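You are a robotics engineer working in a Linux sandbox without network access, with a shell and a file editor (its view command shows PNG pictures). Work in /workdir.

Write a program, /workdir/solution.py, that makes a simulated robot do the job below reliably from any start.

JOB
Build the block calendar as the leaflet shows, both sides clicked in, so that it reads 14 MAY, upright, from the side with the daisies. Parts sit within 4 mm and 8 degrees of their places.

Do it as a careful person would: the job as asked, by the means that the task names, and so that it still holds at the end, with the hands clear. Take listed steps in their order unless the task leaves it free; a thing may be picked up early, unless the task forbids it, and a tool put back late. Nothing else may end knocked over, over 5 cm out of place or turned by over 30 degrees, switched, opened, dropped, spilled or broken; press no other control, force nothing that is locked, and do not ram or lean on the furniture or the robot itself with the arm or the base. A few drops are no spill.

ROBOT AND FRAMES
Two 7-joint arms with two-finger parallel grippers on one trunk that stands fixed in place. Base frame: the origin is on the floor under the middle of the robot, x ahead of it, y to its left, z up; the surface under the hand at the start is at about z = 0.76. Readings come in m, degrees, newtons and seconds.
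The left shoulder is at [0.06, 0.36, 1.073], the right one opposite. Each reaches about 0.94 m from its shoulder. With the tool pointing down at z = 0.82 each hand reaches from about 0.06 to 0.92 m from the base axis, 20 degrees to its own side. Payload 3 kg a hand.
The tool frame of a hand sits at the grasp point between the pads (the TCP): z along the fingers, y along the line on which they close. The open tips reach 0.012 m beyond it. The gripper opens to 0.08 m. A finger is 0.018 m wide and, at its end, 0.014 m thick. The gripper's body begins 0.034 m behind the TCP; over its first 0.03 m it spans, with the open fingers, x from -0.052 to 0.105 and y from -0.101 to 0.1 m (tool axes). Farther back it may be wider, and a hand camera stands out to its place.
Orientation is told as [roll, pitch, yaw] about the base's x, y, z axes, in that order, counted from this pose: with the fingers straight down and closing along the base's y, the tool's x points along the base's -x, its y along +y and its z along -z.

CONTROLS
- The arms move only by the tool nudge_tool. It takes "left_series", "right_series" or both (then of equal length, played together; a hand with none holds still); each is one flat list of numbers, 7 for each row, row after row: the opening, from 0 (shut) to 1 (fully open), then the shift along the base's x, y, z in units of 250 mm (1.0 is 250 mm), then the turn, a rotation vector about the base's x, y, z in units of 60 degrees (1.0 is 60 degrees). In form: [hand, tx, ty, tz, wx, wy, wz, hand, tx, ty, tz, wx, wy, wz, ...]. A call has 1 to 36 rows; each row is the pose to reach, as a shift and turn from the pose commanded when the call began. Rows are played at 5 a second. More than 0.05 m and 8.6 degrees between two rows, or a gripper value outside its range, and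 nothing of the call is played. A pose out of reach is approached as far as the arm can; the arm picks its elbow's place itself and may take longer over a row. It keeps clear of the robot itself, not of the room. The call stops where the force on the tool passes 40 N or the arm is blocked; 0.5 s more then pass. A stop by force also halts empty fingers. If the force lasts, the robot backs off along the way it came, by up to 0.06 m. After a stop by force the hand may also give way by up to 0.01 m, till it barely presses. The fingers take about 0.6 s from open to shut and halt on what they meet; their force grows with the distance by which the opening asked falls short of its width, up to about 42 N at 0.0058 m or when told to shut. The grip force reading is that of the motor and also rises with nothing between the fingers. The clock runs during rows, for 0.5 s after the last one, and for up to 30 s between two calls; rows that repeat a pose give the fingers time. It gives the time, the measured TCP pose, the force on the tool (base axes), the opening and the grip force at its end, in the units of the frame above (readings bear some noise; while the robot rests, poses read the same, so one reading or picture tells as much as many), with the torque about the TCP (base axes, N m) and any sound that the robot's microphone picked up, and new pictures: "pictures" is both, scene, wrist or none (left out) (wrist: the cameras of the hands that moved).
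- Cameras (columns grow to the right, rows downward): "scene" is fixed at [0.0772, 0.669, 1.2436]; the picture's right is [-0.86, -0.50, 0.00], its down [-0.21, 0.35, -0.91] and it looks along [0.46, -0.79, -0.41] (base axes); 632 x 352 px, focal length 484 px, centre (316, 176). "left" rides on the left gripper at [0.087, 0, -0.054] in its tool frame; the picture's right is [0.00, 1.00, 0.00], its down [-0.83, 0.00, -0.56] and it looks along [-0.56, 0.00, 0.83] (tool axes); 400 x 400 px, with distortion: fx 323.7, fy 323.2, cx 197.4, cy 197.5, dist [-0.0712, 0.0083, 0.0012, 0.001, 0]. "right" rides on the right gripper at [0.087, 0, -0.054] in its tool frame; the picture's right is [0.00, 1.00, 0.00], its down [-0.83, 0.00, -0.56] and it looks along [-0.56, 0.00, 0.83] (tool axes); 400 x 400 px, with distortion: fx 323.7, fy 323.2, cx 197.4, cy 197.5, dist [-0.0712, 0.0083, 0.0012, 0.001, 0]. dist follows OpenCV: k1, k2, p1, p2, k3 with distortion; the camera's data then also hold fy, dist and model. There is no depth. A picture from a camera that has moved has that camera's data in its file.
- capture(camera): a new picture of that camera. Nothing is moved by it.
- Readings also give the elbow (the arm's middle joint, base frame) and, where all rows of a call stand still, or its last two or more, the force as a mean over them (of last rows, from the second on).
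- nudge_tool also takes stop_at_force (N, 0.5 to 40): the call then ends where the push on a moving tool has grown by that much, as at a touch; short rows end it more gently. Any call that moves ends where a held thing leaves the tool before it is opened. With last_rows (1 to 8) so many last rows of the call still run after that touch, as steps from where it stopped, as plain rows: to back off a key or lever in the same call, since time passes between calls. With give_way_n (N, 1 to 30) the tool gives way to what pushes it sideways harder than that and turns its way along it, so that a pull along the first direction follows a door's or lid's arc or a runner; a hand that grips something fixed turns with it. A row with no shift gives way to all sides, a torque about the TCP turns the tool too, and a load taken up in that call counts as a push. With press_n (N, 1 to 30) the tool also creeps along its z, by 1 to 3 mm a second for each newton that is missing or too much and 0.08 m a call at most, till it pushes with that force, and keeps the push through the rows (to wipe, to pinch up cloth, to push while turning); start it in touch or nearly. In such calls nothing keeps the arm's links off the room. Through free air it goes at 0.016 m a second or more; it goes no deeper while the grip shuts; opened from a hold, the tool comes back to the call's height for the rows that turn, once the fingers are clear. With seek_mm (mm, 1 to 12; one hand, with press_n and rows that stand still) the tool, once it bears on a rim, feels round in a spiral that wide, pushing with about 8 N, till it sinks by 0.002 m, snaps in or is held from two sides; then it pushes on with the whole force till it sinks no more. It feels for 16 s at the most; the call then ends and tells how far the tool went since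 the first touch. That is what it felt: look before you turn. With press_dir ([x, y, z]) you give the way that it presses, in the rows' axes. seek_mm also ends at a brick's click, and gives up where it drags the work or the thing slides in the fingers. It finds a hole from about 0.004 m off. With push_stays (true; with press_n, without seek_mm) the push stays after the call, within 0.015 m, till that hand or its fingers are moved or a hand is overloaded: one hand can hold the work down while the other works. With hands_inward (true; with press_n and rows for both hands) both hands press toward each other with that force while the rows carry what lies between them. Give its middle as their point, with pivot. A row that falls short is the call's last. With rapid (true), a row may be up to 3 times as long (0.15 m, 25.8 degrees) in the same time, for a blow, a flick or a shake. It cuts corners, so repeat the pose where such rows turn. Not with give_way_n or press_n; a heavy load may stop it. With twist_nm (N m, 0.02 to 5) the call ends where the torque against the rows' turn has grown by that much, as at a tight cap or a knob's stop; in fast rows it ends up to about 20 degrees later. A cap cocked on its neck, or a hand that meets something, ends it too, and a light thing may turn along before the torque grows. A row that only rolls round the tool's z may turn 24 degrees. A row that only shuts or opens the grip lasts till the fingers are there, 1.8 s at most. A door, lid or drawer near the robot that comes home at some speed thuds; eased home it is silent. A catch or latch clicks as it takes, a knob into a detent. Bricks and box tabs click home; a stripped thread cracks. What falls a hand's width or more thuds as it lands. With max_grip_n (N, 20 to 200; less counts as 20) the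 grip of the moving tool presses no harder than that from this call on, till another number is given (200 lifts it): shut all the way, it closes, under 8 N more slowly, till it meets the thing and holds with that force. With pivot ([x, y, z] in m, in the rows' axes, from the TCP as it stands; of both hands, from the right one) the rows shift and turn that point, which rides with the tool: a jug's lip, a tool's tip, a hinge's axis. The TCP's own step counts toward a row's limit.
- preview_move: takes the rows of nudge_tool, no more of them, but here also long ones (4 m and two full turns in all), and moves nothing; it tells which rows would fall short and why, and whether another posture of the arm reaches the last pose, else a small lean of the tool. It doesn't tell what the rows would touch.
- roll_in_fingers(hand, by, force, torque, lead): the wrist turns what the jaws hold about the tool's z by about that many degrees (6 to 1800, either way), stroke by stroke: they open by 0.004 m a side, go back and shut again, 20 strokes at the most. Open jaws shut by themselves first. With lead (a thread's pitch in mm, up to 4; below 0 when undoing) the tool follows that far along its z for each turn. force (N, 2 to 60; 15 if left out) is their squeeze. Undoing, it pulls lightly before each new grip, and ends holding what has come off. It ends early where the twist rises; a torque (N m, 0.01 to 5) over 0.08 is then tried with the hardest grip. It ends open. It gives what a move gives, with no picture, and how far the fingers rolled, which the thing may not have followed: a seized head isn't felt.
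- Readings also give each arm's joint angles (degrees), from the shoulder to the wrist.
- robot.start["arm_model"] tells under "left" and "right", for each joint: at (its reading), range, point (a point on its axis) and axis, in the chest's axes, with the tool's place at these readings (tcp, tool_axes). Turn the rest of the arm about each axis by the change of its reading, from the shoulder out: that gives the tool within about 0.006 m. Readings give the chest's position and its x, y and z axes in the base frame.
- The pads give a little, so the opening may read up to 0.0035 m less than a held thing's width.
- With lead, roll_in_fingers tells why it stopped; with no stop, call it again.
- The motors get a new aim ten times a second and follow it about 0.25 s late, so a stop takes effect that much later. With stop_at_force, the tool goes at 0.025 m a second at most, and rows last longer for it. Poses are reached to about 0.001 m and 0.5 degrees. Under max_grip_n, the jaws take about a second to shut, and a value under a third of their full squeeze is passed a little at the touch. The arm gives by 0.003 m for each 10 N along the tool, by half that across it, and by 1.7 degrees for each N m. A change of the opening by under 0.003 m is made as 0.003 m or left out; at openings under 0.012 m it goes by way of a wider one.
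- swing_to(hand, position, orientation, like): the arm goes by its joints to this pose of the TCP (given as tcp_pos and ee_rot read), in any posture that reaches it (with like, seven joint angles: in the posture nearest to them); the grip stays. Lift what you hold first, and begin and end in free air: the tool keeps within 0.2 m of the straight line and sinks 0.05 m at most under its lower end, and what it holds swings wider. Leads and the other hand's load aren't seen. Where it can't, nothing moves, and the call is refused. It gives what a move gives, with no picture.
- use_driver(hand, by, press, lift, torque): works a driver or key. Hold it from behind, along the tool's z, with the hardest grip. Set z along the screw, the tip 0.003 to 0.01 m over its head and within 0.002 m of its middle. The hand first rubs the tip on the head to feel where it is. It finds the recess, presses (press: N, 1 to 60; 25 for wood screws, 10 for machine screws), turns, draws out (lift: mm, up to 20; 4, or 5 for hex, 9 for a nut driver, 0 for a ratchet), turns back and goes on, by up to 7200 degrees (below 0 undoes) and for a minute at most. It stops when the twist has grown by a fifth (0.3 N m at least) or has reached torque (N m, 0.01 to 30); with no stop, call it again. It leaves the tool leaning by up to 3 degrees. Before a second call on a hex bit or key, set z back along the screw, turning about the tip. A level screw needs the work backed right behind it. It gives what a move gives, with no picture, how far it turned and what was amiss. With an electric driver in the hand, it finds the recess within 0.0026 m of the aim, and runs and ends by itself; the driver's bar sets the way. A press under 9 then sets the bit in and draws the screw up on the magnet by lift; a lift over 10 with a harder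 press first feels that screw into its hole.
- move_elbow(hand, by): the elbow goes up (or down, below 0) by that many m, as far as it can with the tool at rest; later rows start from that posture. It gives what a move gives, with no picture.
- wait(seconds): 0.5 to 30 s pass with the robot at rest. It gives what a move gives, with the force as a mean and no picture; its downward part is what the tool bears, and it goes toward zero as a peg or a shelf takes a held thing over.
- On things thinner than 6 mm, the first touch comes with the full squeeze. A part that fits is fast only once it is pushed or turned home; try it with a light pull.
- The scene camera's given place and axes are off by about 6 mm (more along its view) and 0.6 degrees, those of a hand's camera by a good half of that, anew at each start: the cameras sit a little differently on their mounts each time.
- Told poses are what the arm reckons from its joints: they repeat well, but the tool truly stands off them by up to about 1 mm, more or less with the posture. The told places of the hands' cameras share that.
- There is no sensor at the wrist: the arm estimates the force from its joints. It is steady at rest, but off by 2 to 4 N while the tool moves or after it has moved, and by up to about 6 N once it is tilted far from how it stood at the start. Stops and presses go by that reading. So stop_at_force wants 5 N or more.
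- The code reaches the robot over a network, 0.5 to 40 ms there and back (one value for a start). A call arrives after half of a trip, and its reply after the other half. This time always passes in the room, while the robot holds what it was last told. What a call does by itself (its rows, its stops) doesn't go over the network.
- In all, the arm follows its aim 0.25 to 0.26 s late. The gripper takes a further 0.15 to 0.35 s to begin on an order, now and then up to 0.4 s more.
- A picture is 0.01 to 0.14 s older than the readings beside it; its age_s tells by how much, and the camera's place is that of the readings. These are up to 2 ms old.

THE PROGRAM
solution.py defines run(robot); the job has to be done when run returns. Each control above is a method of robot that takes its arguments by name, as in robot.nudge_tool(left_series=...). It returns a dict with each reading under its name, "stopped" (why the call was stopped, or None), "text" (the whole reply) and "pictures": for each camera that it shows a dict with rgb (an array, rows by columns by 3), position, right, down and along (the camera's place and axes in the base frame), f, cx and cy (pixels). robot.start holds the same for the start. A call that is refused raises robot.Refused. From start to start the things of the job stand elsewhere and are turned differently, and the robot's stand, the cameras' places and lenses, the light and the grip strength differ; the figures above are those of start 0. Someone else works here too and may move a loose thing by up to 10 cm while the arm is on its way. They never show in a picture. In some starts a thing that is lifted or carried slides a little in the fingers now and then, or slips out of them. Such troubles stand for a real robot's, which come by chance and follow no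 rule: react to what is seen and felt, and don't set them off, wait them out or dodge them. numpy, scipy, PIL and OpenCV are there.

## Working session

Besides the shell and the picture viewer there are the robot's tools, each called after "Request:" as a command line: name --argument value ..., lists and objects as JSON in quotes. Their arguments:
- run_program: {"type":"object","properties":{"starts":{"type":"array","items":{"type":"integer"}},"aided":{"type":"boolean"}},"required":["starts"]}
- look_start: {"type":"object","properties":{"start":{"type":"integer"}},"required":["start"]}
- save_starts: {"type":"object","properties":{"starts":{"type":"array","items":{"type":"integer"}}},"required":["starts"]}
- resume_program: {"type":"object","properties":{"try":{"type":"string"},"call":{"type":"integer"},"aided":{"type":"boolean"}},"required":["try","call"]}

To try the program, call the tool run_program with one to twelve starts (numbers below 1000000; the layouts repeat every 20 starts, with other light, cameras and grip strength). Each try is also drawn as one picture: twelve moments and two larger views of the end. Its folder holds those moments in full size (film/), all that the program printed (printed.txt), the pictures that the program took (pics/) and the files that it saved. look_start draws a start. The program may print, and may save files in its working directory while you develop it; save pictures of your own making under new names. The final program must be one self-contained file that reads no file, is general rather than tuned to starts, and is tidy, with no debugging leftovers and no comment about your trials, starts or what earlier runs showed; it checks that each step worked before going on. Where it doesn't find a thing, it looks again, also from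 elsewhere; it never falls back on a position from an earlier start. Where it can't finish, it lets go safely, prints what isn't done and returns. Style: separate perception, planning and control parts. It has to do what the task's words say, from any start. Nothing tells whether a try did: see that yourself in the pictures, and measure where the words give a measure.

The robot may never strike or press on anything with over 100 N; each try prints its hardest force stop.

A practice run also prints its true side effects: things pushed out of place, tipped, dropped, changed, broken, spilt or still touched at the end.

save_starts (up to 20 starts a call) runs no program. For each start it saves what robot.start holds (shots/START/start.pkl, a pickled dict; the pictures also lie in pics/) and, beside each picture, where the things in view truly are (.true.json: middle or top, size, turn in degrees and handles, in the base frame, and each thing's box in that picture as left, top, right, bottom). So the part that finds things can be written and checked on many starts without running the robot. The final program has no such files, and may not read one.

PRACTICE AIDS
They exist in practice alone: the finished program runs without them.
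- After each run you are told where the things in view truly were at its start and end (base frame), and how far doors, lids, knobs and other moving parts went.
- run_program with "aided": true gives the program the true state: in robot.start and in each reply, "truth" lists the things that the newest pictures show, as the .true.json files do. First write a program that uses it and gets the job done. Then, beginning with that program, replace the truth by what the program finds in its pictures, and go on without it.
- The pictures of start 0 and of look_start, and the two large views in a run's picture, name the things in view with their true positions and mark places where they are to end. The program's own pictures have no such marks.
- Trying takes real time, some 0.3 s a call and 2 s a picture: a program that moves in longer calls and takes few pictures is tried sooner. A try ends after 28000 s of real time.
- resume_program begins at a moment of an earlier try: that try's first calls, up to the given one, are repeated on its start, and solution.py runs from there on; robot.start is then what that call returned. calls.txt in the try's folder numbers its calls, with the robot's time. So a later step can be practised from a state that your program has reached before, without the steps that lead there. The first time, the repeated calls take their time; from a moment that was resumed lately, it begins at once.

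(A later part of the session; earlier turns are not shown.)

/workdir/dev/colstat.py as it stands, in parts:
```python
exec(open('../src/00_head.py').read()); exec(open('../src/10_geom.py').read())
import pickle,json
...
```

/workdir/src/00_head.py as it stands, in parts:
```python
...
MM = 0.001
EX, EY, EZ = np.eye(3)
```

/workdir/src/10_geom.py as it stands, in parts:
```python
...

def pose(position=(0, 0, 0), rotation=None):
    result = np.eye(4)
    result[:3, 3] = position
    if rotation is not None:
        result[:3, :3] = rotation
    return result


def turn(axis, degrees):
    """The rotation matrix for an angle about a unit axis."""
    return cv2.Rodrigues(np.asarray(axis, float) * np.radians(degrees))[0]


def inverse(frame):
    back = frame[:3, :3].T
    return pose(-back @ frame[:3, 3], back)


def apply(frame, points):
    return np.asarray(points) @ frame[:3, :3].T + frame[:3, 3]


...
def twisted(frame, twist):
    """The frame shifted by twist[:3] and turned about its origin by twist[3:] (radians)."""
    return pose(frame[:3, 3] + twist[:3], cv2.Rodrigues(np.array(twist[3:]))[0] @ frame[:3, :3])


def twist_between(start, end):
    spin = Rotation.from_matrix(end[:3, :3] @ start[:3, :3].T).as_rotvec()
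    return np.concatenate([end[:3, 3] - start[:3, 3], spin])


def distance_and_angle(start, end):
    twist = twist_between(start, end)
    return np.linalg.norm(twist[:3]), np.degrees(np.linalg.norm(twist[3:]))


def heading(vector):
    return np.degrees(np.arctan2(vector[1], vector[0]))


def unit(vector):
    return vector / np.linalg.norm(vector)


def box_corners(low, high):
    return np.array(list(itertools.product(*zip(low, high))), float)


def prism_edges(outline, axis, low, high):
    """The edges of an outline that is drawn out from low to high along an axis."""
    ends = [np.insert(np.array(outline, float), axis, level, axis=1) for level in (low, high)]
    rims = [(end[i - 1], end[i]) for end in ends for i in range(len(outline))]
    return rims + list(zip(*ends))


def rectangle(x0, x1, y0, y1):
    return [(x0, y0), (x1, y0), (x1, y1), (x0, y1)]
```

```bash
cd /workdir/src; cat >> 10_geom.py <<'E'


def right_angle_turns():
    """The 24 rotations that bring a cube onto itself."""
    return np.round(Rotation.create_group("O").as_matrix())


class Boxes:
    """A set of oriented boxes."""

    FAR = 0.03

    def __init__(self, centres, axes, halves):
        self.centres, self.axes, self.halves = centres, axes, halves

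    @classmethod
    def between(cls, spans):
        """Boxes along the axes from their spans (x0, x1, y0, y1, z0, z1) in millimetres."""
        spans = np.array(spans, float).reshape(-1, 3, 2) * MM
        axes = np.tile(np.eye(3), (len(spans), 1, 1))
        return cls(spans.mean(2), axes, np.abs(spans[..., 1] - spans[..., 0]) / 2)

    @classmethod
    def union(cls, sets):
        sets = [cls.between([])] + list(sets)
        return cls(*(np.concatenate([getattr(boxes, field) for boxes in sets])
                     for field in ("centres", "axes", "halves")))

    def moved(self, frame):
        return Boxes(apply(frame, self.centres), frame[:3, :3] @ self.axes, self.halves)

    def grown(self, margin):
        return Boxes(self.centres, self.axes, self.halves + margin)

    def _local(self, points):
        """Each point in the axes of each box."""
        along = (points @ self.axes.transpose(1, 0, 2).reshape(3, -1)).reshape(len(points), -1, 3)
        return along - np.einsum("ki,kij->kj", self.centres, self.axes)

    def distances(self, points):
        """The distance of each point from each box."""
        return np.linalg.norm(np.maximum(np.abs(self._local(points)) - self.halves, 0), axis=2)

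    def hide(self, points, eye):
        """Tells for each point whether a box lies between it and the eye."""
        if not len(points) or not len(self.centres):
            return np.zeros(len(points), bool)
        start = self._local(points)
        way = self._local(eye[None]) - start
        way[np.abs(way) < 1e-9] = 1e-9
        halves = self.halves - 0.05 * MM
        first, second = (-halves - start) / way, (halves - start) / way
        enter, leave = np.minimum(first, second).max(2), np.maximum(first, second).min(2)
        return ((enter < leave) & (leave > 0) & (enter < 1)).any(1)

    def clearance(self, frames, others):
        """The gap to the other boxes (FAR at most, below 0 in overlap) at each of the frames."""
        frames = np.asarray(frames).reshape(-1, 4, 4)
        gaps = np.full(len(frames), self.FAR)
        if not len(frames) or not len(self.centres) or not len(others.centres):
            return gaps
        centres = self.centres @ frames[:, :3, :3].transpose(0, 2, 1) + frames[:, None, :3, 3]
        apart = others.distances(centres.reshape(-1, 3)).reshape(*centres.shape[:2], -1)
        radii = np.linalg.norm(self.halves, axis=1)[:, None]
        at, own, other = np.nonzero(apart - radii < self.FAR / 2)
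        back = (frames[at, :3, :3] @ self.axes[own]).transpose(0, 2, 1)
        relative = back @ others.axes[other]
        offset = back @ (others.centres[other] - centres[at, own])[..., None]
        theirs = relative.transpose(0, 2, 1)
        crossed = np.cross(np.eye(3)[None, :, None], theirs[:, None]).reshape(-1, 9, 3)
        lines = np.concatenate([np.broadcast_to(np.eye(3), theirs.shape), theirs, crossed], 1)
        lengths = np.linalg.norm(lines, axis=2)
        split = (np.abs(lines @ offset) - np.abs(lines) @ self.halves[own][..., None]
                 - np.abs(lines @ relative) @ others.halves[other][..., None])[..., 0]
        split = np.where(lengths > 0.02, split / np.maximum(lengths, 0.02), -1.0)
        np.minimum.at(gaps, at, split.max(1))
        return gaps


class Shape:
    """A rigid shape, given in millimetres.

    blocks: boxes that make up its outside; the first one is where it is gripped
    edges: what a camera can see of it (the blocks' edges if left out)
    solids: boxes that make it up with its slots left open
    """

    def __init__(self, blocks, edges=None, solids=None):
        if edges is None:
            edges = [edge for block in blocks for edge in block_edges(block)]
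        self.blocks = Boxes.between(blocks)
        self.solids = Boxes.between(solids or blocks)
        self.edges = np.array(edges, float) * MM
        self.half = self.blocks.halves[0]
        self.corners = self._lattice((-1, 1), 0.0)
        self.skin = self._lattice((-1, 0, 1), 1.2 * MM)
        self.radius = np.linalg.norm(self.corners, axis=1).max()
        self.symmetries = [pose(rotation=rotation) for rotation in right_angle_turns()
                           if self._maps_onto_itself(rotation)]

    def _lattice(self, steps, inset):
        signs = np.array([sign for sign in itertools.product(steps, repeat=3) if any(sign)])
        return np.concatenate([centre + signs * (half - inset) for centre, half
                               in zip(self.blocks.centres, self.blocks.halves)])

    def _maps_onto_itself(self, rotation):
        gaps = np.linalg.norm((self.corners @ rotation.T)[:, None] - self.corners, axis=2)
        return gaps.min(1).max() < 0.1 * MM

    def depth(self, rotation):
        """How far the shape reaches below its origin when it is turned so."""
        return -(self.corners @ rotation[2]).min()

    def resting(self, rotation, x, y, floor):
        return pose((x, y, floor + self.depth(rotation)), rotation)
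E
python3 - <<'E'
s=open('10_geom.py').read()
s=s.replace('''def box_corners(low, high):
    return np.array(list(itertools.product(*zip(low, high))), float)


''','')
s=s.replace('''def rectangle(x0, x1, y0, y1):
    return [(x0, y0), (x1, y0), (x1, y1), (x0, y1)]
''','''def block_edges(block):
    x0, x1, y0, y1, z0, z1 = block
    return prism_edges([(x0, y0), (x1, y0), (x1, y1), (x0, y1)], 2, z0, z1)
''')
open('10_geom.py','w').write(s)
E
cat > 15_parts.py <<'E'


def slotted_shape(blocks, slots):
    """A shape whose first block has two slots, given as spans, side by side along x."""
    x0, x1, y0, y1, z0, z1 = blocks[0]
    left, right = slots
    solids = [(x0, x1, y0, left[2], z0, z1), (x0, x1, left[3], y1, z0, z1),
              (x0, left[0], y0, y1, z0, z1), (left[1], right[0], y0, y1, z0, z1),
              (right[1], x1, y0, y1, z0, z1)] + blocks[1:]
    edges = [edge for block in blocks + slots for edge in block_edges(block)]
    return Shape(blocks, edges, solids)


def side_shape():
    """A side with its short tab below and its long, bevelled tab above."""
    half = [(12, -37.6), (12, -27.25), (21, -27.25), (21, 27.25), (12, 27.25), (12, 38.9),
            (10.7, 40.25)]
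    outline = half + [(-y, z) for y, z in reversed(half)]
    return Shape([(-4, 4, -21, 21, -27.25, 27.25), (-4, 4, -12, 12, -37.6, 40.25)],
                 prism_edges(outline, 0, -4, 4))


class Part:
    """A thing with a shape and a colour.

    place: where it belongs, in millimetres from the middle of the plinth's top
    marks: what is printed on its faces as (glyph, outward normal, the glyph's up)
    Seen from the daisies, a part in its place has x to the right, y to the back and z up.
    """

    def __init__(self, name, shape, colour, place=(0, 0, 0), marks=()):
        self.name, self.shape, self.colour, self.marks = name, shape, colour, marks
        self.place = pose(np.array(place) * MM)

    def variants(self, frame):
        """All poses that serve as well as this one."""
        return [frame] if self.marks else [frame @ same for same in self.shape.symmetries]

    def nearest_variant(self, frame, other):
        return min(self.variants(frame), key=lambda option: distance_and_angle(option, other)[1])


def cube_marks(front, right, back, left, top, bottom):
    return [(front, -EY, EZ), (right, EX, EZ), (back, EY, EZ), (left, -EX, EZ),
            (top, EZ, EY), (bottom, -EZ, -EY)]


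SIDE = side_shape()
BAR = Shape([(-38, 38, -6, 6, -6, 6)])
CUBE = Shape([(-19, 19, -19, 19, -19, 19)])
SLAB = slotted_shape([(-58, 58, -25, 25, -5, 5)],
                     [(x - 4.7, x + 4.7, -12.6, 12.6, -5, 5) for x in (-43, 43)])
BASE = slotted_shape([(-58, 58, -38, 38, -16, 0), (-37.5, 37.5, 27.5, 33.8, 0, 12)],
                     [(x - 4.5, x + 4.5, -4.5, 20.5, -10.5, 0) for x in (-43, 43)])

PLINTH = Part("plinth", BASE, "wood")
LEFT_SIDE = Part("left side", SIDE, "cream", (-43, 8, 27.25))
RIGHT_SIDE = Part("right side", SIDE, "cream", (43, 8, 27.25))
GREEN_BAR = Part("green bar", BAR, "green", (0, 21.3, 6))
ORANGE_BAR = Part("orange bar", BAR, "orange", (0, 9.2, 6))
YELLOW_BAR = Part("yellow bar", BAR, "yellow", (0, -2.9, 6),
                  [("MAY", -EY, EZ), ("JUNE", EZ, EY), ("JULY", EY, EZ), ("AUGUST", -EZ, -EY)])
PINK_CUBE = Part("pink cube", CUBE, "pink", (-19.5, 8.5, 31), cube_marks(*"167208"))
BLUE_CUBE = Part("blue cube", CUBE, "blue", (19.5, 8.5, 31), cube_marks(*"401235"))
ROOF = Part("roof", SLAB, "wood", (0, 8, 59.5))
STEPS = [RIGHT_SIDE, LEFT_SIDE, GREEN_BAR, ORANGE_BAR, YELLOW_BAR, PINK_CUBE, BLUE_CUBE, ROOF]

# The work board has its origin in the middle of its top, x to the right and y to the back.
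# The rack that holds the sides is a part of it, and the leaflet leans behind its back edge.
TABLE_HEIGHT = 0.76
BOARD_SIZE = np.array([620, 260, 6]) * MM
BOARD = Shape([(-310, 310, -130, 130, -6, 0)])
RACK = Shape([(-38, 38, -25, 25, -14, 0)])
RACK_ON_BOARD = pose(np.array([-200, 70, 14]) * MM)
RACK_SEATS = [pose(np.array([x, 0, 27.25]) * MM) for x in (23, -23)]
LEAFLET = Boxes.between([(-211, 211, 0, 60, 0, 298)]).moved(
    pose(np.array([0, 134, -6]) * MM, turn(EX, -26.8)))
GIFT_BOX = Part("gift box", Shape([(-65.5, 65.5, -65.5, 65.5, -97, -26),
                                   (-69.5, 69.5, -69.5, 69.5, -26, 0)]), "purple")

# The hand in the tool's frame: palm, the block opposite the camera, camera, strut and wrist.
TOOL_DOWN = np.diag([-1.0, 1.0, -1.0])
FINGER_REACH = 12 * MM
FINGER_THICKNESS = 14 * MM
WIDEST_GAP = 80 * MM
HAND_BODY = Boxes.between([
    (-20, 20, -101, 101, -44, -34), (-22.5, 22.5, -102, 102, -55, -44),
    (-24.5, 24.5, -103, 103, -65, -55), (-27, 27, -103, 103, -76, -65),
    (-32, 32, -104, 104, -110, -76), (-52, -29, -16, 16, -80, -44.5),
    (78, 106, -15, 15, -64, -46), (76, 113, -15, 15, -85, -57), (30, 78, -6, 6, -102, -74),
    (-48, 48, -88, 88, -140, -106), (-55, 55, -55, 55, -290, -140)])


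def finger_boxes(gap):
    """Both fingers at an opening; the tips' corners are rounded."""
    inner = gap / 2 / MM
    finger = [(6, 0, 14, 8, 12), (9, 0, 14, -7, 10), (10.5, 4, 20, -18, -7),
              (11, 10, 26, -34, -18)]
    return Boxes.between([(-half, half, side * (inner + y0), side * (inner + y1), z0, z1)
                          for side in (-1, 1) for half, y0, y1, z0, z1 in finger])


def hand_boxes(gap):
    return Boxes.union([HAND_BODY, finger_boxes(gap)])


class Scene:
    """What is known about the things on the table."""

    def __init__(self, board):
        self.board = board
        self.rack = board @ RACK_ON_BOARD
        self.poses = {}
        self.built = []

    @property
    def floor(self):
        return self.board[2, 3]

    def place(self, part):
        return self.poses[PLINTH] @ part.place

    def move_plinth(self, frame):
        """Notes the plinth's pose; what is built on it goes along."""
        for part in self.built:
            self.poses[part] = frame @ inverse(self.poses[PLINTH]) @ self.poses[part]
        self.poses[PLINTH] = frame

    def things(self, without=(), field="blocks"):
        """The rack and the loose things."""
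        return Boxes.union([RACK.blocks.moved(self.rack)]
                           + [getattr(part.shape, field).moved(frame)
                              for part, frame in self.poses.items() if part not in without])

    def surroundings(self):
        """The table, the board, the leaflet and room for whatever stands behind the board."""
        zones = [(-900, 900, -145, 900, -60, -6), (-900, 211, 160, 900, -6, 130),
                 (211, 900, 300 if GIFT_BOX in self.poses else 155, 900, -6, 130)]
        fixed = Boxes.union([BOARD.blocks, LEAFLET, Boxes.between(zones)]).moved(self.board)
        if GIFT_BOX not in self.poses:
            return fixed
        bow = Boxes.between([(-50, 50, -50, 50, 0, 28)]).moved(self.poses[GIFT_BOX])
        return Boxes.union([fixed, bow])

    def obstacles(self, without=()):
        return Boxes.union([self.surroundings(), self.things(without)])
E
cat > 20_percept.py <<'E'


# ======================================================================================
# Perception
# ======================================================================================

# Colours as (log red/green, log blue/green), with their spread along and across the hue.
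COLOURS = {
    "teal": (-0.42, -0.10, 0.11, 0.08), "cream": (0.05, -0.12, 0.10, 0.07),
    "wood": (0.24, -0.39, 0.11, 0.06), "green": (-0.39, -0.62, 0.18, 0.10),
    "orange": (0.46, -0.76, 0.15, 0.08), "yellow": (0.15, -1.05, 0.28, 0.09),
    "pink": (0.47, 0.04, 0.14, 0.08), "blue": (-0.46, 0.30, 0.14, 0.08),
    "purple": (0.42, 0.68, 0.22, 0.10),
}


class Picture:
    """A picture of a hand's camera, freed of distortion."""

    def __init__(self, shot, mount, tool, gap):
        lens = np.array([[shot["f"], 0, shot["cx"]], [0, shot.get("fy", shot["f"]), shot["cy"]],
                         [0, 0, 1.0]])
        height, width = shot["rgb"].shape[:2]
        maps = cv2.initUndistortRectifyMap(lens, np.array(shot.get("dist", np.zeros(5))), None,
                                           lens, (width, height), cv2.CV_32FC1)
        self.rgb = cv2.remap(shot["rgb"].astype(np.float32), *maps, cv2.INTER_CUBIC,
                             borderMode=cv2.BORDER_REPLICATE).clip(0, 255)
        axes = np.column_stack([shot["right"], shot["down"], shot["along"]])
        self.told = pose(shot["position"], Rotation.from_matrix(axes).as_matrix())
        self.lens, self.size, self.tool, self.mount = lens, np.array([width, height]), tool, mount
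        self.fingers = finger_boxes(gap).moved(tool)
        self._likeness = None

    @property
    def camera(self):
        return self.told @ self.mount.correction

    def homogeneous(self, points):
        camera = self.camera
        return (np.asarray(points) - camera[:3, 3]) @ camera[:3, :3] @ self.lens.T

    def project(self, points):
        scaled = self.homogeneous(points)
        return scaled[..., :2] / np.maximum(scaled[..., 2:], 1e-3)

    def on_plane(self, pixels, height):
        """Where the pixels' rays meet the level plane at that height."""
        camera = self.camera
        rays = np.insert(pixels, 2, 1.0, axis=1) @ np.linalg.inv(self.lens).T @ camera[:3, :3].T
        return camera[:3, 3] + rays * ((height - camera[2, 3]) / np.minimum(rays[:, 2:], -1e-3))

    def shows(self, points, blockers=None, border=3):
        """Tells for each point whether it is in the picture and not hidden."""
        pixels = self.project(points)
        seen = ((pixels > border) & (pixels < self.size - 1 - border)).all(1)
        hiders = [self.fingers.grown(self.mount.slack)] + ([blockers] if blockers else [])
        seen[seen] = ~Boxes.union(hiders).hide(points[seen], self.camera[:3, 3])
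        return seen

    def likeness(self, colour):
        """For each pixel, how probable it is that it has that colour."""
        if self._likeness is None:
            self._likeness = classify_colours(self.rgb)
        return self._likeness[colour]


def sample(image, pixels, interpolation=cv2.INTER_LINEAR):
    """The image's values at an array of pixels that has at least two leading axes."""
    grid = pixels.reshape(len(pixels), -1, 2).astype(np.float32)
    values = cv2.remap(image, grid, None, interpolation, borderMode=cv2.BORDER_REPLICATE)
    return values.reshape(pixels.shape[:-1] + image.shape[2:])


def classify_colours(rgb):
    """The colours' probabilities in a picture, whose cast is judged by the board's teal."""
    smooth = np.sqrt(cv2.GaussianBlur(rgb * rgb, (0, 0), 1.2))
    logs = np.log(smooth + 4)
    chroma = np.dstack([logs[..., 0] - logs[..., 1], logs[..., 2] - logs[..., 1]])
    cast = chroma - np.float32(COLOURS["teal"][:2])
    board = (np.abs(cast) < 0.2).all(2) & (smooth[..., 1] > 25) & (smooth[..., 1] < 245)
    if board.sum() > 3000:
        chroma -= 0.7 * np.median(cast[board], axis=0)
    noise = (2.5 / (smooth[..., 1] + 4)) ** 2
    glare = 0.1 * np.clip((smooth.max(2) - 235) / 20, 0, 1)
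    scores = {}
    for name, (red, blue, along, across) in COLOURS.items():
        hue = unit(np.float32([red, blue]))
        offset = chroma - np.float32([red, blue])
        radial, lateral = offset @ hue, offset @ np.float32([-hue[1], hue[0]])
        misfit = (radial ** 2 / (along ** 2 + noise + glare * (radial < 0) * (red ** 2 + blue ** 2))
                  + lateral ** 2 / (across ** 2 + noise + 0.1 * glare))
        scores[name] = (1 + misfit / 8) ** -5
    total = sum(scores.values()) + 0.002
    return {name: (score / total).astype(np.float32) for name, score in scores.items()}


def spread(shift, spin, axes=np.eye(3)):
    """The uncertainty of a pose: millimetres along and degrees about the given axes."""
    scales = np.concatenate([np.broadcast_to(shift, 3) * MM, np.radians(np.broadcast_to(spin, 3))])
    return np.kron(np.eye(2), axes) * scales


class Traces:
    """The contrast across short pieces of a shape's edges, as the pictures show it."""

    STEP = 0.5
    PIECE = 14
    SAMPLES = np.linspace(-0.9, 0.9, 9)

    def __init__(self, shape, frame, pictures, blockers, reach):
        self.offsets = np.arange(-reach, reach + self.STEP / 2, self.STEP)
        blockers = Boxes.union([shape.solids.moved(frame), blockers])
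        found = [self._trace(shape, frame, picture, blockers) for picture in pictures]
        self.slopes, self.contrast, self.weights = (np.concatenate(field) for field in zip(*found))

    def _trace(self, shape, frame, picture, blockers):
        ends = apply(frame, shape.edges)
        lengths = np.linalg.norm(np.diff(picture.project(ends), axis=1)[:, 0], axis=1)
        lengths[(picture.homogeneous(ends)[..., 2] < 0.01).any(1)] = 0
        counts = np.where(lengths < 7, 0, np.clip(np.round(lengths / self.PIECE), 1, 30))
        edge = np.repeat(np.arange(len(ends)), counts.astype(int))
        rank = np.arange(len(edge)) - np.searchsorted(edge, edge)
        share = (1 - 4 / lengths[edge]) / counts[edge]
        along = (2 / lengths[edge])[:, None] + share[:, None] * (
            rank[:, None] + 0.5 + self.SAMPLES / 2)
        points = ends[edge, :1] + along[..., None] * np.diff(ends, axis=1)[edge]
        seen = picture.shows(points[:, ::4].reshape(-1, 3), blockers).reshape(-1, 3).all(1)
        points = points[seen]
        if not len(points):
            return np.zeros((0, 6)), np.zeros((0, len(self.offsets))), np.zeros(0)

        pixels = picture.project(points)
        way = pixels[:, -1] - pixels[:, 0]
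        length = np.linalg.norm(way, axis=1)
        normal = way[:, ::-1] * (-1, 1) / length[:, None]
        steps = np.arange(-2, len(self.offsets) + 2) * self.STEP + self.offsets[0]
        grid = pixels[:, :, None] + normal[:, None, None] * steps[:, None]
        profile = sample(picture.rgb, grid).mean(1)
        change = np.linalg.norm(profile[:, 4:] - profile[:, :-4], axis=2)
        contrast = change / (3.0 + 0.02 * profile[:, 2:-2].mean(2))

        middle = points[:, len(self.SAMPLES) // 2]
        nudged = picture.project(middle[:, None] + np.eye(3) * 1e-5)
        slope = ((nudged - picture.project(middle)[:, None]) @ normal[..., None])[..., 0] / 1e-5
        slopes = np.hstack([slope, np.cross(middle - frame[:3, 3], slope)])
        return slopes, contrast, np.minimum(length / self.PIECE, 1.2)

    def best_twist(self, uncertainty):
        """Tries a grid of poses for the one that lays the most edge on contrast."""
        effect = self.slopes @ uncertainty
        directions = np.linalg.svd(effect * self.weights[:, None], full_matrices=False)[2][:3]
        grids = []
        for direction in directions:
            pixels = max(np.percentile(np.abs(effect @ direction), 85), 1e-3)
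            count = int(min(2.5 * pixels, self.offsets[-1]) / 1.2)
            grids.append(np.arange(-count, count + 1) * 1.2 / pixels)
        trials = np.stack(np.meshgrid(*grids), -1).reshape(-1, 3) @ directions
        merit = np.pad(self.contrast / (self.contrast + 4), ((0, 0), (1, 1)), constant_values=0.2)
        index = (trials @ effect.T - self.offsets[0]) / self.STEP + 1.5
        index = np.clip(index, 0, merit.shape[1] - 1).astype(int)
        score = merit[np.arange(len(merit)), index] @ self.weights / self.weights.sum()
        return uncertainty @ trials[np.argmax(score - 0.004 * (trials ** 2).sum(1))]

    def matches(self, twist, tolerance):
        """For each piece the place and the strength of the peak that fits this twist best."""
        before, peak, after = self.contrast[:, :-2], self.contrast[:, 1:-1], self.contrast[:, 2:]
        places = self.offsets[1:-1] + self.STEP / 2 * (before - after) / np.minimum(
            before - 2 * peak + after, -1e-6)
        strength = np.where((peak > before) & (peak >= after), np.clip((peak - 1) / 2, 0, 1), 0)
        nearness = np.exp(-0.5 * ((places - (self.slopes @ twist)[:, None]) / tolerance) ** 2)
        best = np.arange(len(peak)), np.argmax(strength * np.sqrt(peak) * nearness, axis=1)
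        return places[best], strength[best]


class Sighting:
    """A fitted pose. support: the share of the visible edges that the pictures bear out."""

    def __init__(self, frame, support=0.0, length=0.0, information=np.zeros((6, 6))):
        self.pose, self.support, self.length, self.information = frame, support, length, information


def fit_edges(shape, guess, pictures, uncertainty, blockers, reach=14):
    """The pose near the guess at which the shape's edges lie on those in the pictures."""
    traces = Traces(shape, guess, pictures, blockers, reach)
    if len(traces.weights) < 6:
        return Sighting(guess)
    frame = twisted(guess, traces.best_twist(uncertainty))
    prior = np.linalg.inv(uncertainty @ uncertainty.T)
    for tolerance in (2.5, 1.5, 1.0):
        traces = Traces(shape, frame, pictures, blockers, 5)
        if len(traces.weights) < 6:
            return Sighting(guess)
        twist, drift = np.zeros(6), twist_between(guess, frame)
        for _ in range(4):
            places, strength = traces.matches(twist, tolerance)
            misfit = (places - traces.slopes @ twist) / tolerance
            weights = traces.weights * strength / (1 + (2 * misfit) ** 2) ** 1.5 / 0.6 ** 2
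            information = traces.slopes.T @ (traces.slopes * weights[:, None])
            twist = np.linalg.solve(information + prior,
                                    traces.slopes.T @ (weights * places) - prior @ drift)
        frame = twisted(frame, twist)
    borne_out = np.minimum(2 * strength, 1) * (np.abs(places - traces.slopes @ twist) < 1.0)
    length = traces.weights.sum()
    return Sighting(frame, borne_out @ traces.weights / length, length, information)


def colour_share(part, frame, pictures, blockers):
    """How much of what should be the part has its colour, and how much of it is in view."""
    points = apply(frame, part.shape.skin)
    values, in_view = [], 0.0
    for picture in pictures:
        seen = picture.shows(points, blockers)
        if seen.any():
            values.append(sample(picture.likeness(part.colour), picture.project(points[seen])[None]))
            in_view = max(in_view, seen.mean())
    return (float(np.hstack(values).mean()) if values else 0.0), in_view


def colour_candidates(part, rotation, floor, picture, allowed, count=4):
    """Poses of the part, resting in that rotation at any heading, that cover its colour."""
    shape, likeness = part.shape, picture.likeness(part.colour)
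    pixels = np.argwhere(likeness[::2, ::2] > 0.3)[:, ::-1] * 2.0
    middle = rotation @ shape.blocks.centres[0]
    centres = picture.on_plane(pixels, floor + shape.depth(rotation) + middle[2])
    pitch = max(2 * MM, np.sort(shape.half)[1] / 8)
    cells = np.unique(np.round(centres[allowed(centres), :2] / pitch), axis=0)
    if not len(cells):
        return []
    centres = np.insert(cells * pitch, 2, centres[0, 2], axis=1)
    about_upright = sum(abs((rotation @ same[:3, :3] @ rotation.T)[2, 2] - 1) < 0.01
                        for same in shape.symmetries)
    period = 360 / about_upright
    headings = np.arange(0, period, 6.0)
    base = picture.homogeneous(centres).astype(np.float32)
    scores = np.zeros((len(centres), len(headings)))
    for column, angle in enumerate(headings):
        offsets = (shape.skin - shape.blocks.centres[0]) @ (turn(EZ, angle) @ rotation).T
        scaled = base[:, None] + (offsets @ picture.camera[:3, :3] @ picture.lens.T).astype("f4")
        pixels = scaled[..., :2] / scaled[..., 2:]
        inside = ((pixels > 0) & (pixels < picture.size - 1)).all(2)
        scores[:, column] = np.where(inside, sample(likeness, pixels), 0.25).mean(1)
    found = []
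    while len(found) < count and scores.max() > 0.4:
        row, column = np.unravel_index(scores.argmax(), scores.shape)
        turned = turn(EZ, headings[column]) @ rotation
        found.append(pose(centres[row] - turned @ shape.blocks.centres[0], turned))
        near = np.linalg.norm(centres - centres[row], axis=1) < shape.radius / 4
        alike = np.abs((headings - headings[column] + period / 2) % period - period / 2) < 15
        scores[np.ix_(near, alike)] = 0
    return found


def find_board(pictures):
    """The board's pose from the teal in the pictures, or None if its outline isn't whole."""
    pitch, height = 3 * MM, TABLE_HEIGHT + BOARD_SIZE[2]
    x, y = np.meshgrid(np.arange(0.1, 1.2, pitch), np.arange(-0.8, 0.8, pitch), indexing="ij")
    points = np.stack([x, y, np.full_like(x, height)], -1)
    teal = np.zeros(x.shape, np.float32)
    for picture in pictures:
        seen = picture.shows(points.reshape(-1, 3)).reshape(x.shape)
        teal = np.maximum(teal, seen * sample(picture.likeness("teal"), picture.project(points)))
    mask = cv2.morphologyEx(np.uint8(teal > 0.5), cv2.MORPH_OPEN, np.ones((5, 5), np.uint8))
    count, labels, stats, _ = cv2.connectedComponentsWithStats(mask)
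    if count < 2:
        return None
    patch = points[labels == 1 + stats[1:, cv2.CC_STAT_AREA].argmax()][:, :2]
    corners = cv2.boxPoints(cv2.minAreaRect(np.float32(patch / MM))) * MM
    short, long = sorted(np.diff(corners[:3], axis=0), key=np.linalg.norm)
    if np.abs(np.linalg.norm([long, short], axis=1) - BOARD_SIZE[:2]).max() > 0.025:
        return None
    right = unit(long) * -np.sign(long[1])
    return pose((*corners.mean(0), height), turn(EZ, heading(right)))
E
```

```text
(no output)
```

```bash
cd /workdir; ls; ls src dev runs; wc -l src/*; cat src/00_head.py src/10_geom.py
```

```text
dev
pics
runs
shots
solution.py
src
start0
dev:
a.png
b.png
base.py
base2.py
colstat.py
fit0.py
leaf.png
m.png
m0.png
m1.png
mont.py
rect.py
tab.py
tab2.py

runs:
002_start1
003_start0
004_start19
005_start19
006_start19
007_start19
009_start8

src:
00_head.py
10_geom.py
15_parts.py
20_percept.py
   18 src/00_head.py
  180 src/10_geom.py
  146 src/15_parts.py
  272 src/20_percept.py
  616 total
"""Builds the block calendar so that it reads 14 MAY from the side with the daisies.

Geometry    poses, the parts' shapes and their places in the calendar
Perception  finds the parts by colour and fits their edges in the hand cameras' pictures
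Planning    chooses hands, grasps, viewpoints and paths that are in reach and clear
Control     moves the arms, grips and presses
Job         the leaflet's steps in order, each one checked before the next

Lengths are in metres and angles in degrees. A pose is a 4 x 4 matrix in the base frame.
"""
import itertools

import cv2
import numpy as np
from scipy.spatial.transform import Rotation

MM = 0.001
EX, EY, EZ = np.eye(3)


# ======================================================================================
# Geometry
# ======================================================================================

def pose(position=(0, 0, 0), rotation=None):
    result = np.eye(4)
    result[:3, 3] = position
    if rotation is not None:
        result[:3, :3] = rotation
    return result


def turn(axis, degrees):
    """The rotation matrix for an angle about a unit axis."""
    return cv2.Rodrigues(np.asarray(axis, float) * np.radians(degrees))[0]


def inverse(frame):
    back = frame[:3, :3].T
    return pose(-back @ frame[:3, 3], back)


def apply(frame, points):
    return np.asarray(points) @ frame[:3, :3].T + frame[:3, 3]


def shifted(frame, shift):
    return pose(frame[:3, 3] + shift, frame[:3, :3])


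def twisted(frame, twist):
    """The frame shifted by twist[:3] and turned about its origin by twist[3:] (radians)."""
    return pose(frame[:3, 3] + twist[:3], cv2.Rodrigues(np.array(twist[3:]))[0] @ frame[:3, :3])


def twist_between(start, end):
    spin = Rotation.from_matrix(end[:3, :3] @ start[:3, :3].T).as_rotvec()
    return np.concatenate([end[:3, 3] - start[:3, 3], spin])


def distance_and_angle(start, end):
    twist = twist_between(start, end)
    return np.linalg.norm(twist[:3]), np.degrees(np.linalg.norm(twist[3:]))


def heading(vector):
    return np.degrees(np.arctan2(vector[1], vector[0]))


def unit(vector):
    return vector / np.linalg.norm(vector)


def prism_edges(outline, axis, low, high):
    """The edges of an outline that is drawn out from low to high along an axis."""
    ends = [np.insert(np.array(outline, float), axis, level, axis=1) for level in (low, high)]
    rims = [(end[i - 1], end[i]) for end in ends for i in range(len(outline))]
    return rims + list(zip(*ends))


def block_edges(block):
    x0, x1, y0, y1, z0, z1 = block
    return prism_edges([(x0, y0), (x1, y0), (x1, y1), (x0, y1)], 2, z0, z1)


def right_angle_turns():
    """The 24 rotations that bring a cube onto itself."""
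    return np.round(Rotation.create_group("O").as_matrix())


class Boxes:
    """A set of oriented boxes."""

    FAR = 0.03

    def __init__(self, centres, axes, halves):
        self.centres, self.axes, self.halves = centres, axes, halves

    @classmethod
    def between(cls, spans):
        """Boxes along the axes from their spans (x0, x1, y0, y1, z0, z1) in millimetres."""
        spans = np.array(spans, float).reshape(-1, 3, 2) * MM
        axes = np.tile(np.eye(3), (len(spans), 1, 1))
        return cls(spans.mean(2), axes, np.abs(spans[..., 1] - spans[..., 0]) / 2)

    @classmethod
    def union(cls, sets):
        sets = [cls.between([])] + list(sets)
        return cls(*(np.concatenate([getattr(boxes, field) for boxes in sets])
                     for field in ("centres", "axes", "halves")))

    def moved(self, frame):
        return Boxes(apply(frame, self.centres), frame[:3, :3] @ self.axes, self.halves)

    def grown(self, margin):
        return Boxes(self.centres, self.axes, self.halves + margin)

    def _local(self, points):
        """Each point in the axes of each box."""
        along = (points @ self.axes.transpose(1, 0, 2).reshape(3, -1)).reshape(len(points), -1, 3)
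        return along - np.einsum("ki,kij->kj", self.centres, self.axes)

    def distances(self, points):
        """The distance of each point from each box."""
        return np.linalg.norm(np.maximum(np.abs(self._local(points)) - self.halves, 0), axis=2)

    def hide(self, points, eye):
        """Tells for each point whether a box lies between it and the eye."""
        if not len(points) or not len(self.centres):
            return np.zeros(len(points), bool)
        start = self._local(points)
        way = self._local(eye[None]) - start
        way[np.abs(way) < 1e-9] = 1e-9
        halves = self.halves - 0.05 * MM
        first, second = (-halves - start) / way, (halves - start) / way
        enter, leave = np.minimum(first, second).max(2), np.maximum(first, second).min(2)
        return ((enter < leave) & (leave > 0) & (enter < 1)).any(1)

    def clearance(self, frames, others):
        """The gap to the other boxes (FAR at most, below 0 in overlap) at each of the frames."""
        frames = np.asarray(frames).reshape(-1, 4, 4)
        gaps = np.full(len(frames), self.FAR)
        if not len(frames) or not len(self.centres) or not len(others.centres):
            return gaps
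        centres = self.centres @ frames[:, :3, :3].transpose(0, 2, 1) + frames[:, None, :3, 3]
        apart = others.distances(centres.reshape(-1, 3)).reshape(*centres.shape[:2], -1)
        radii = np.linalg.norm(self.halves, axis=1)[:, None]
        at, own, other = np.nonzero(apart - radii < self.FAR / 2)
        back = (frames[at, :3, :3] @ self.axes[own]).transpose(0, 2, 1)
        relative = back @ others.axes[other]
        offset = back @ (others.centres[other] - centres[at, own])[..., None]
        theirs = relative.transpose(0, 2, 1)
        crossed = np.cross(np.eye(3)[None, :, None], theirs[:, None]).reshape(-1, 9, 3)
        lines = np.concatenate([np.broadcast_to(np.eye(3), theirs.shape), theirs, crossed], 1)
        lengths = np.linalg.norm(lines, axis=2)
        split = (np.abs(lines @ offset) - np.abs(lines) @ self.halves[own][..., None]
                 - np.abs(lines @ relative) @ others.halves[other][..., None])[..., 0]
        split = np.where(lengths > 0.02, split / np.maximum(lengths, 0.02), -1.0)
        np.minimum.at(gaps, at, split.max(1))
        return gaps


class Shape:
    """A rigid shape, given in millimetres.

    blocks: boxes that make up its outside; the first one is where it is gripped
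    edges: what a camera can see of it (the blocks' edges if left out)
    solids: boxes that make it up with its slots left open
    """

    def __init__(self, blocks, edges=None, solids=None):
        if edges is None:
            edges = [edge for block in blocks for edge in block_edges(block)]
        self.blocks = Boxes.between(blocks)
        self.solids = Boxes.between(solids or blocks)
        self.edges = np.array(edges, float) * MM
        self.half = self.blocks.halves[0]
        self.corners = self._lattice((-1, 1), 0.0)
        self.skin = self._lattice((-1, 0, 1), 1.2 * MM)
        self.radius = np.linalg.norm(self.corners, axis=1).max()
        self.symmetries = [pose(rotation=rotation) for rotation in right_angle_turns()
                           if self._maps_onto_itself(rotation)]

    def _lattice(self, steps, inset):
        signs = np.array([sign for sign in itertools.product(steps, repeat=3) if any(sign)])
        return np.concatenate([centre + signs * (half - inset) for centre, half
                               in zip(self.blocks.centres, self.blocks.halves)])

    def _maps_onto_itself(self, rotation):
        gaps = np.linalg.norm((self.corners @ rotation.T)[:, None] - self.corners, axis=2)
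        return gaps.min(1).max() < 0.1 * MM

    def depth(self, rotation):
        """How far the shape reaches below its origin when it is turned so."""
        return -(self.corners @ rotation[2]).min()

    def resting(self, rotation, x, y, floor):
        return pose((x, y, floor + self.depth(rotation)), rotation)
```

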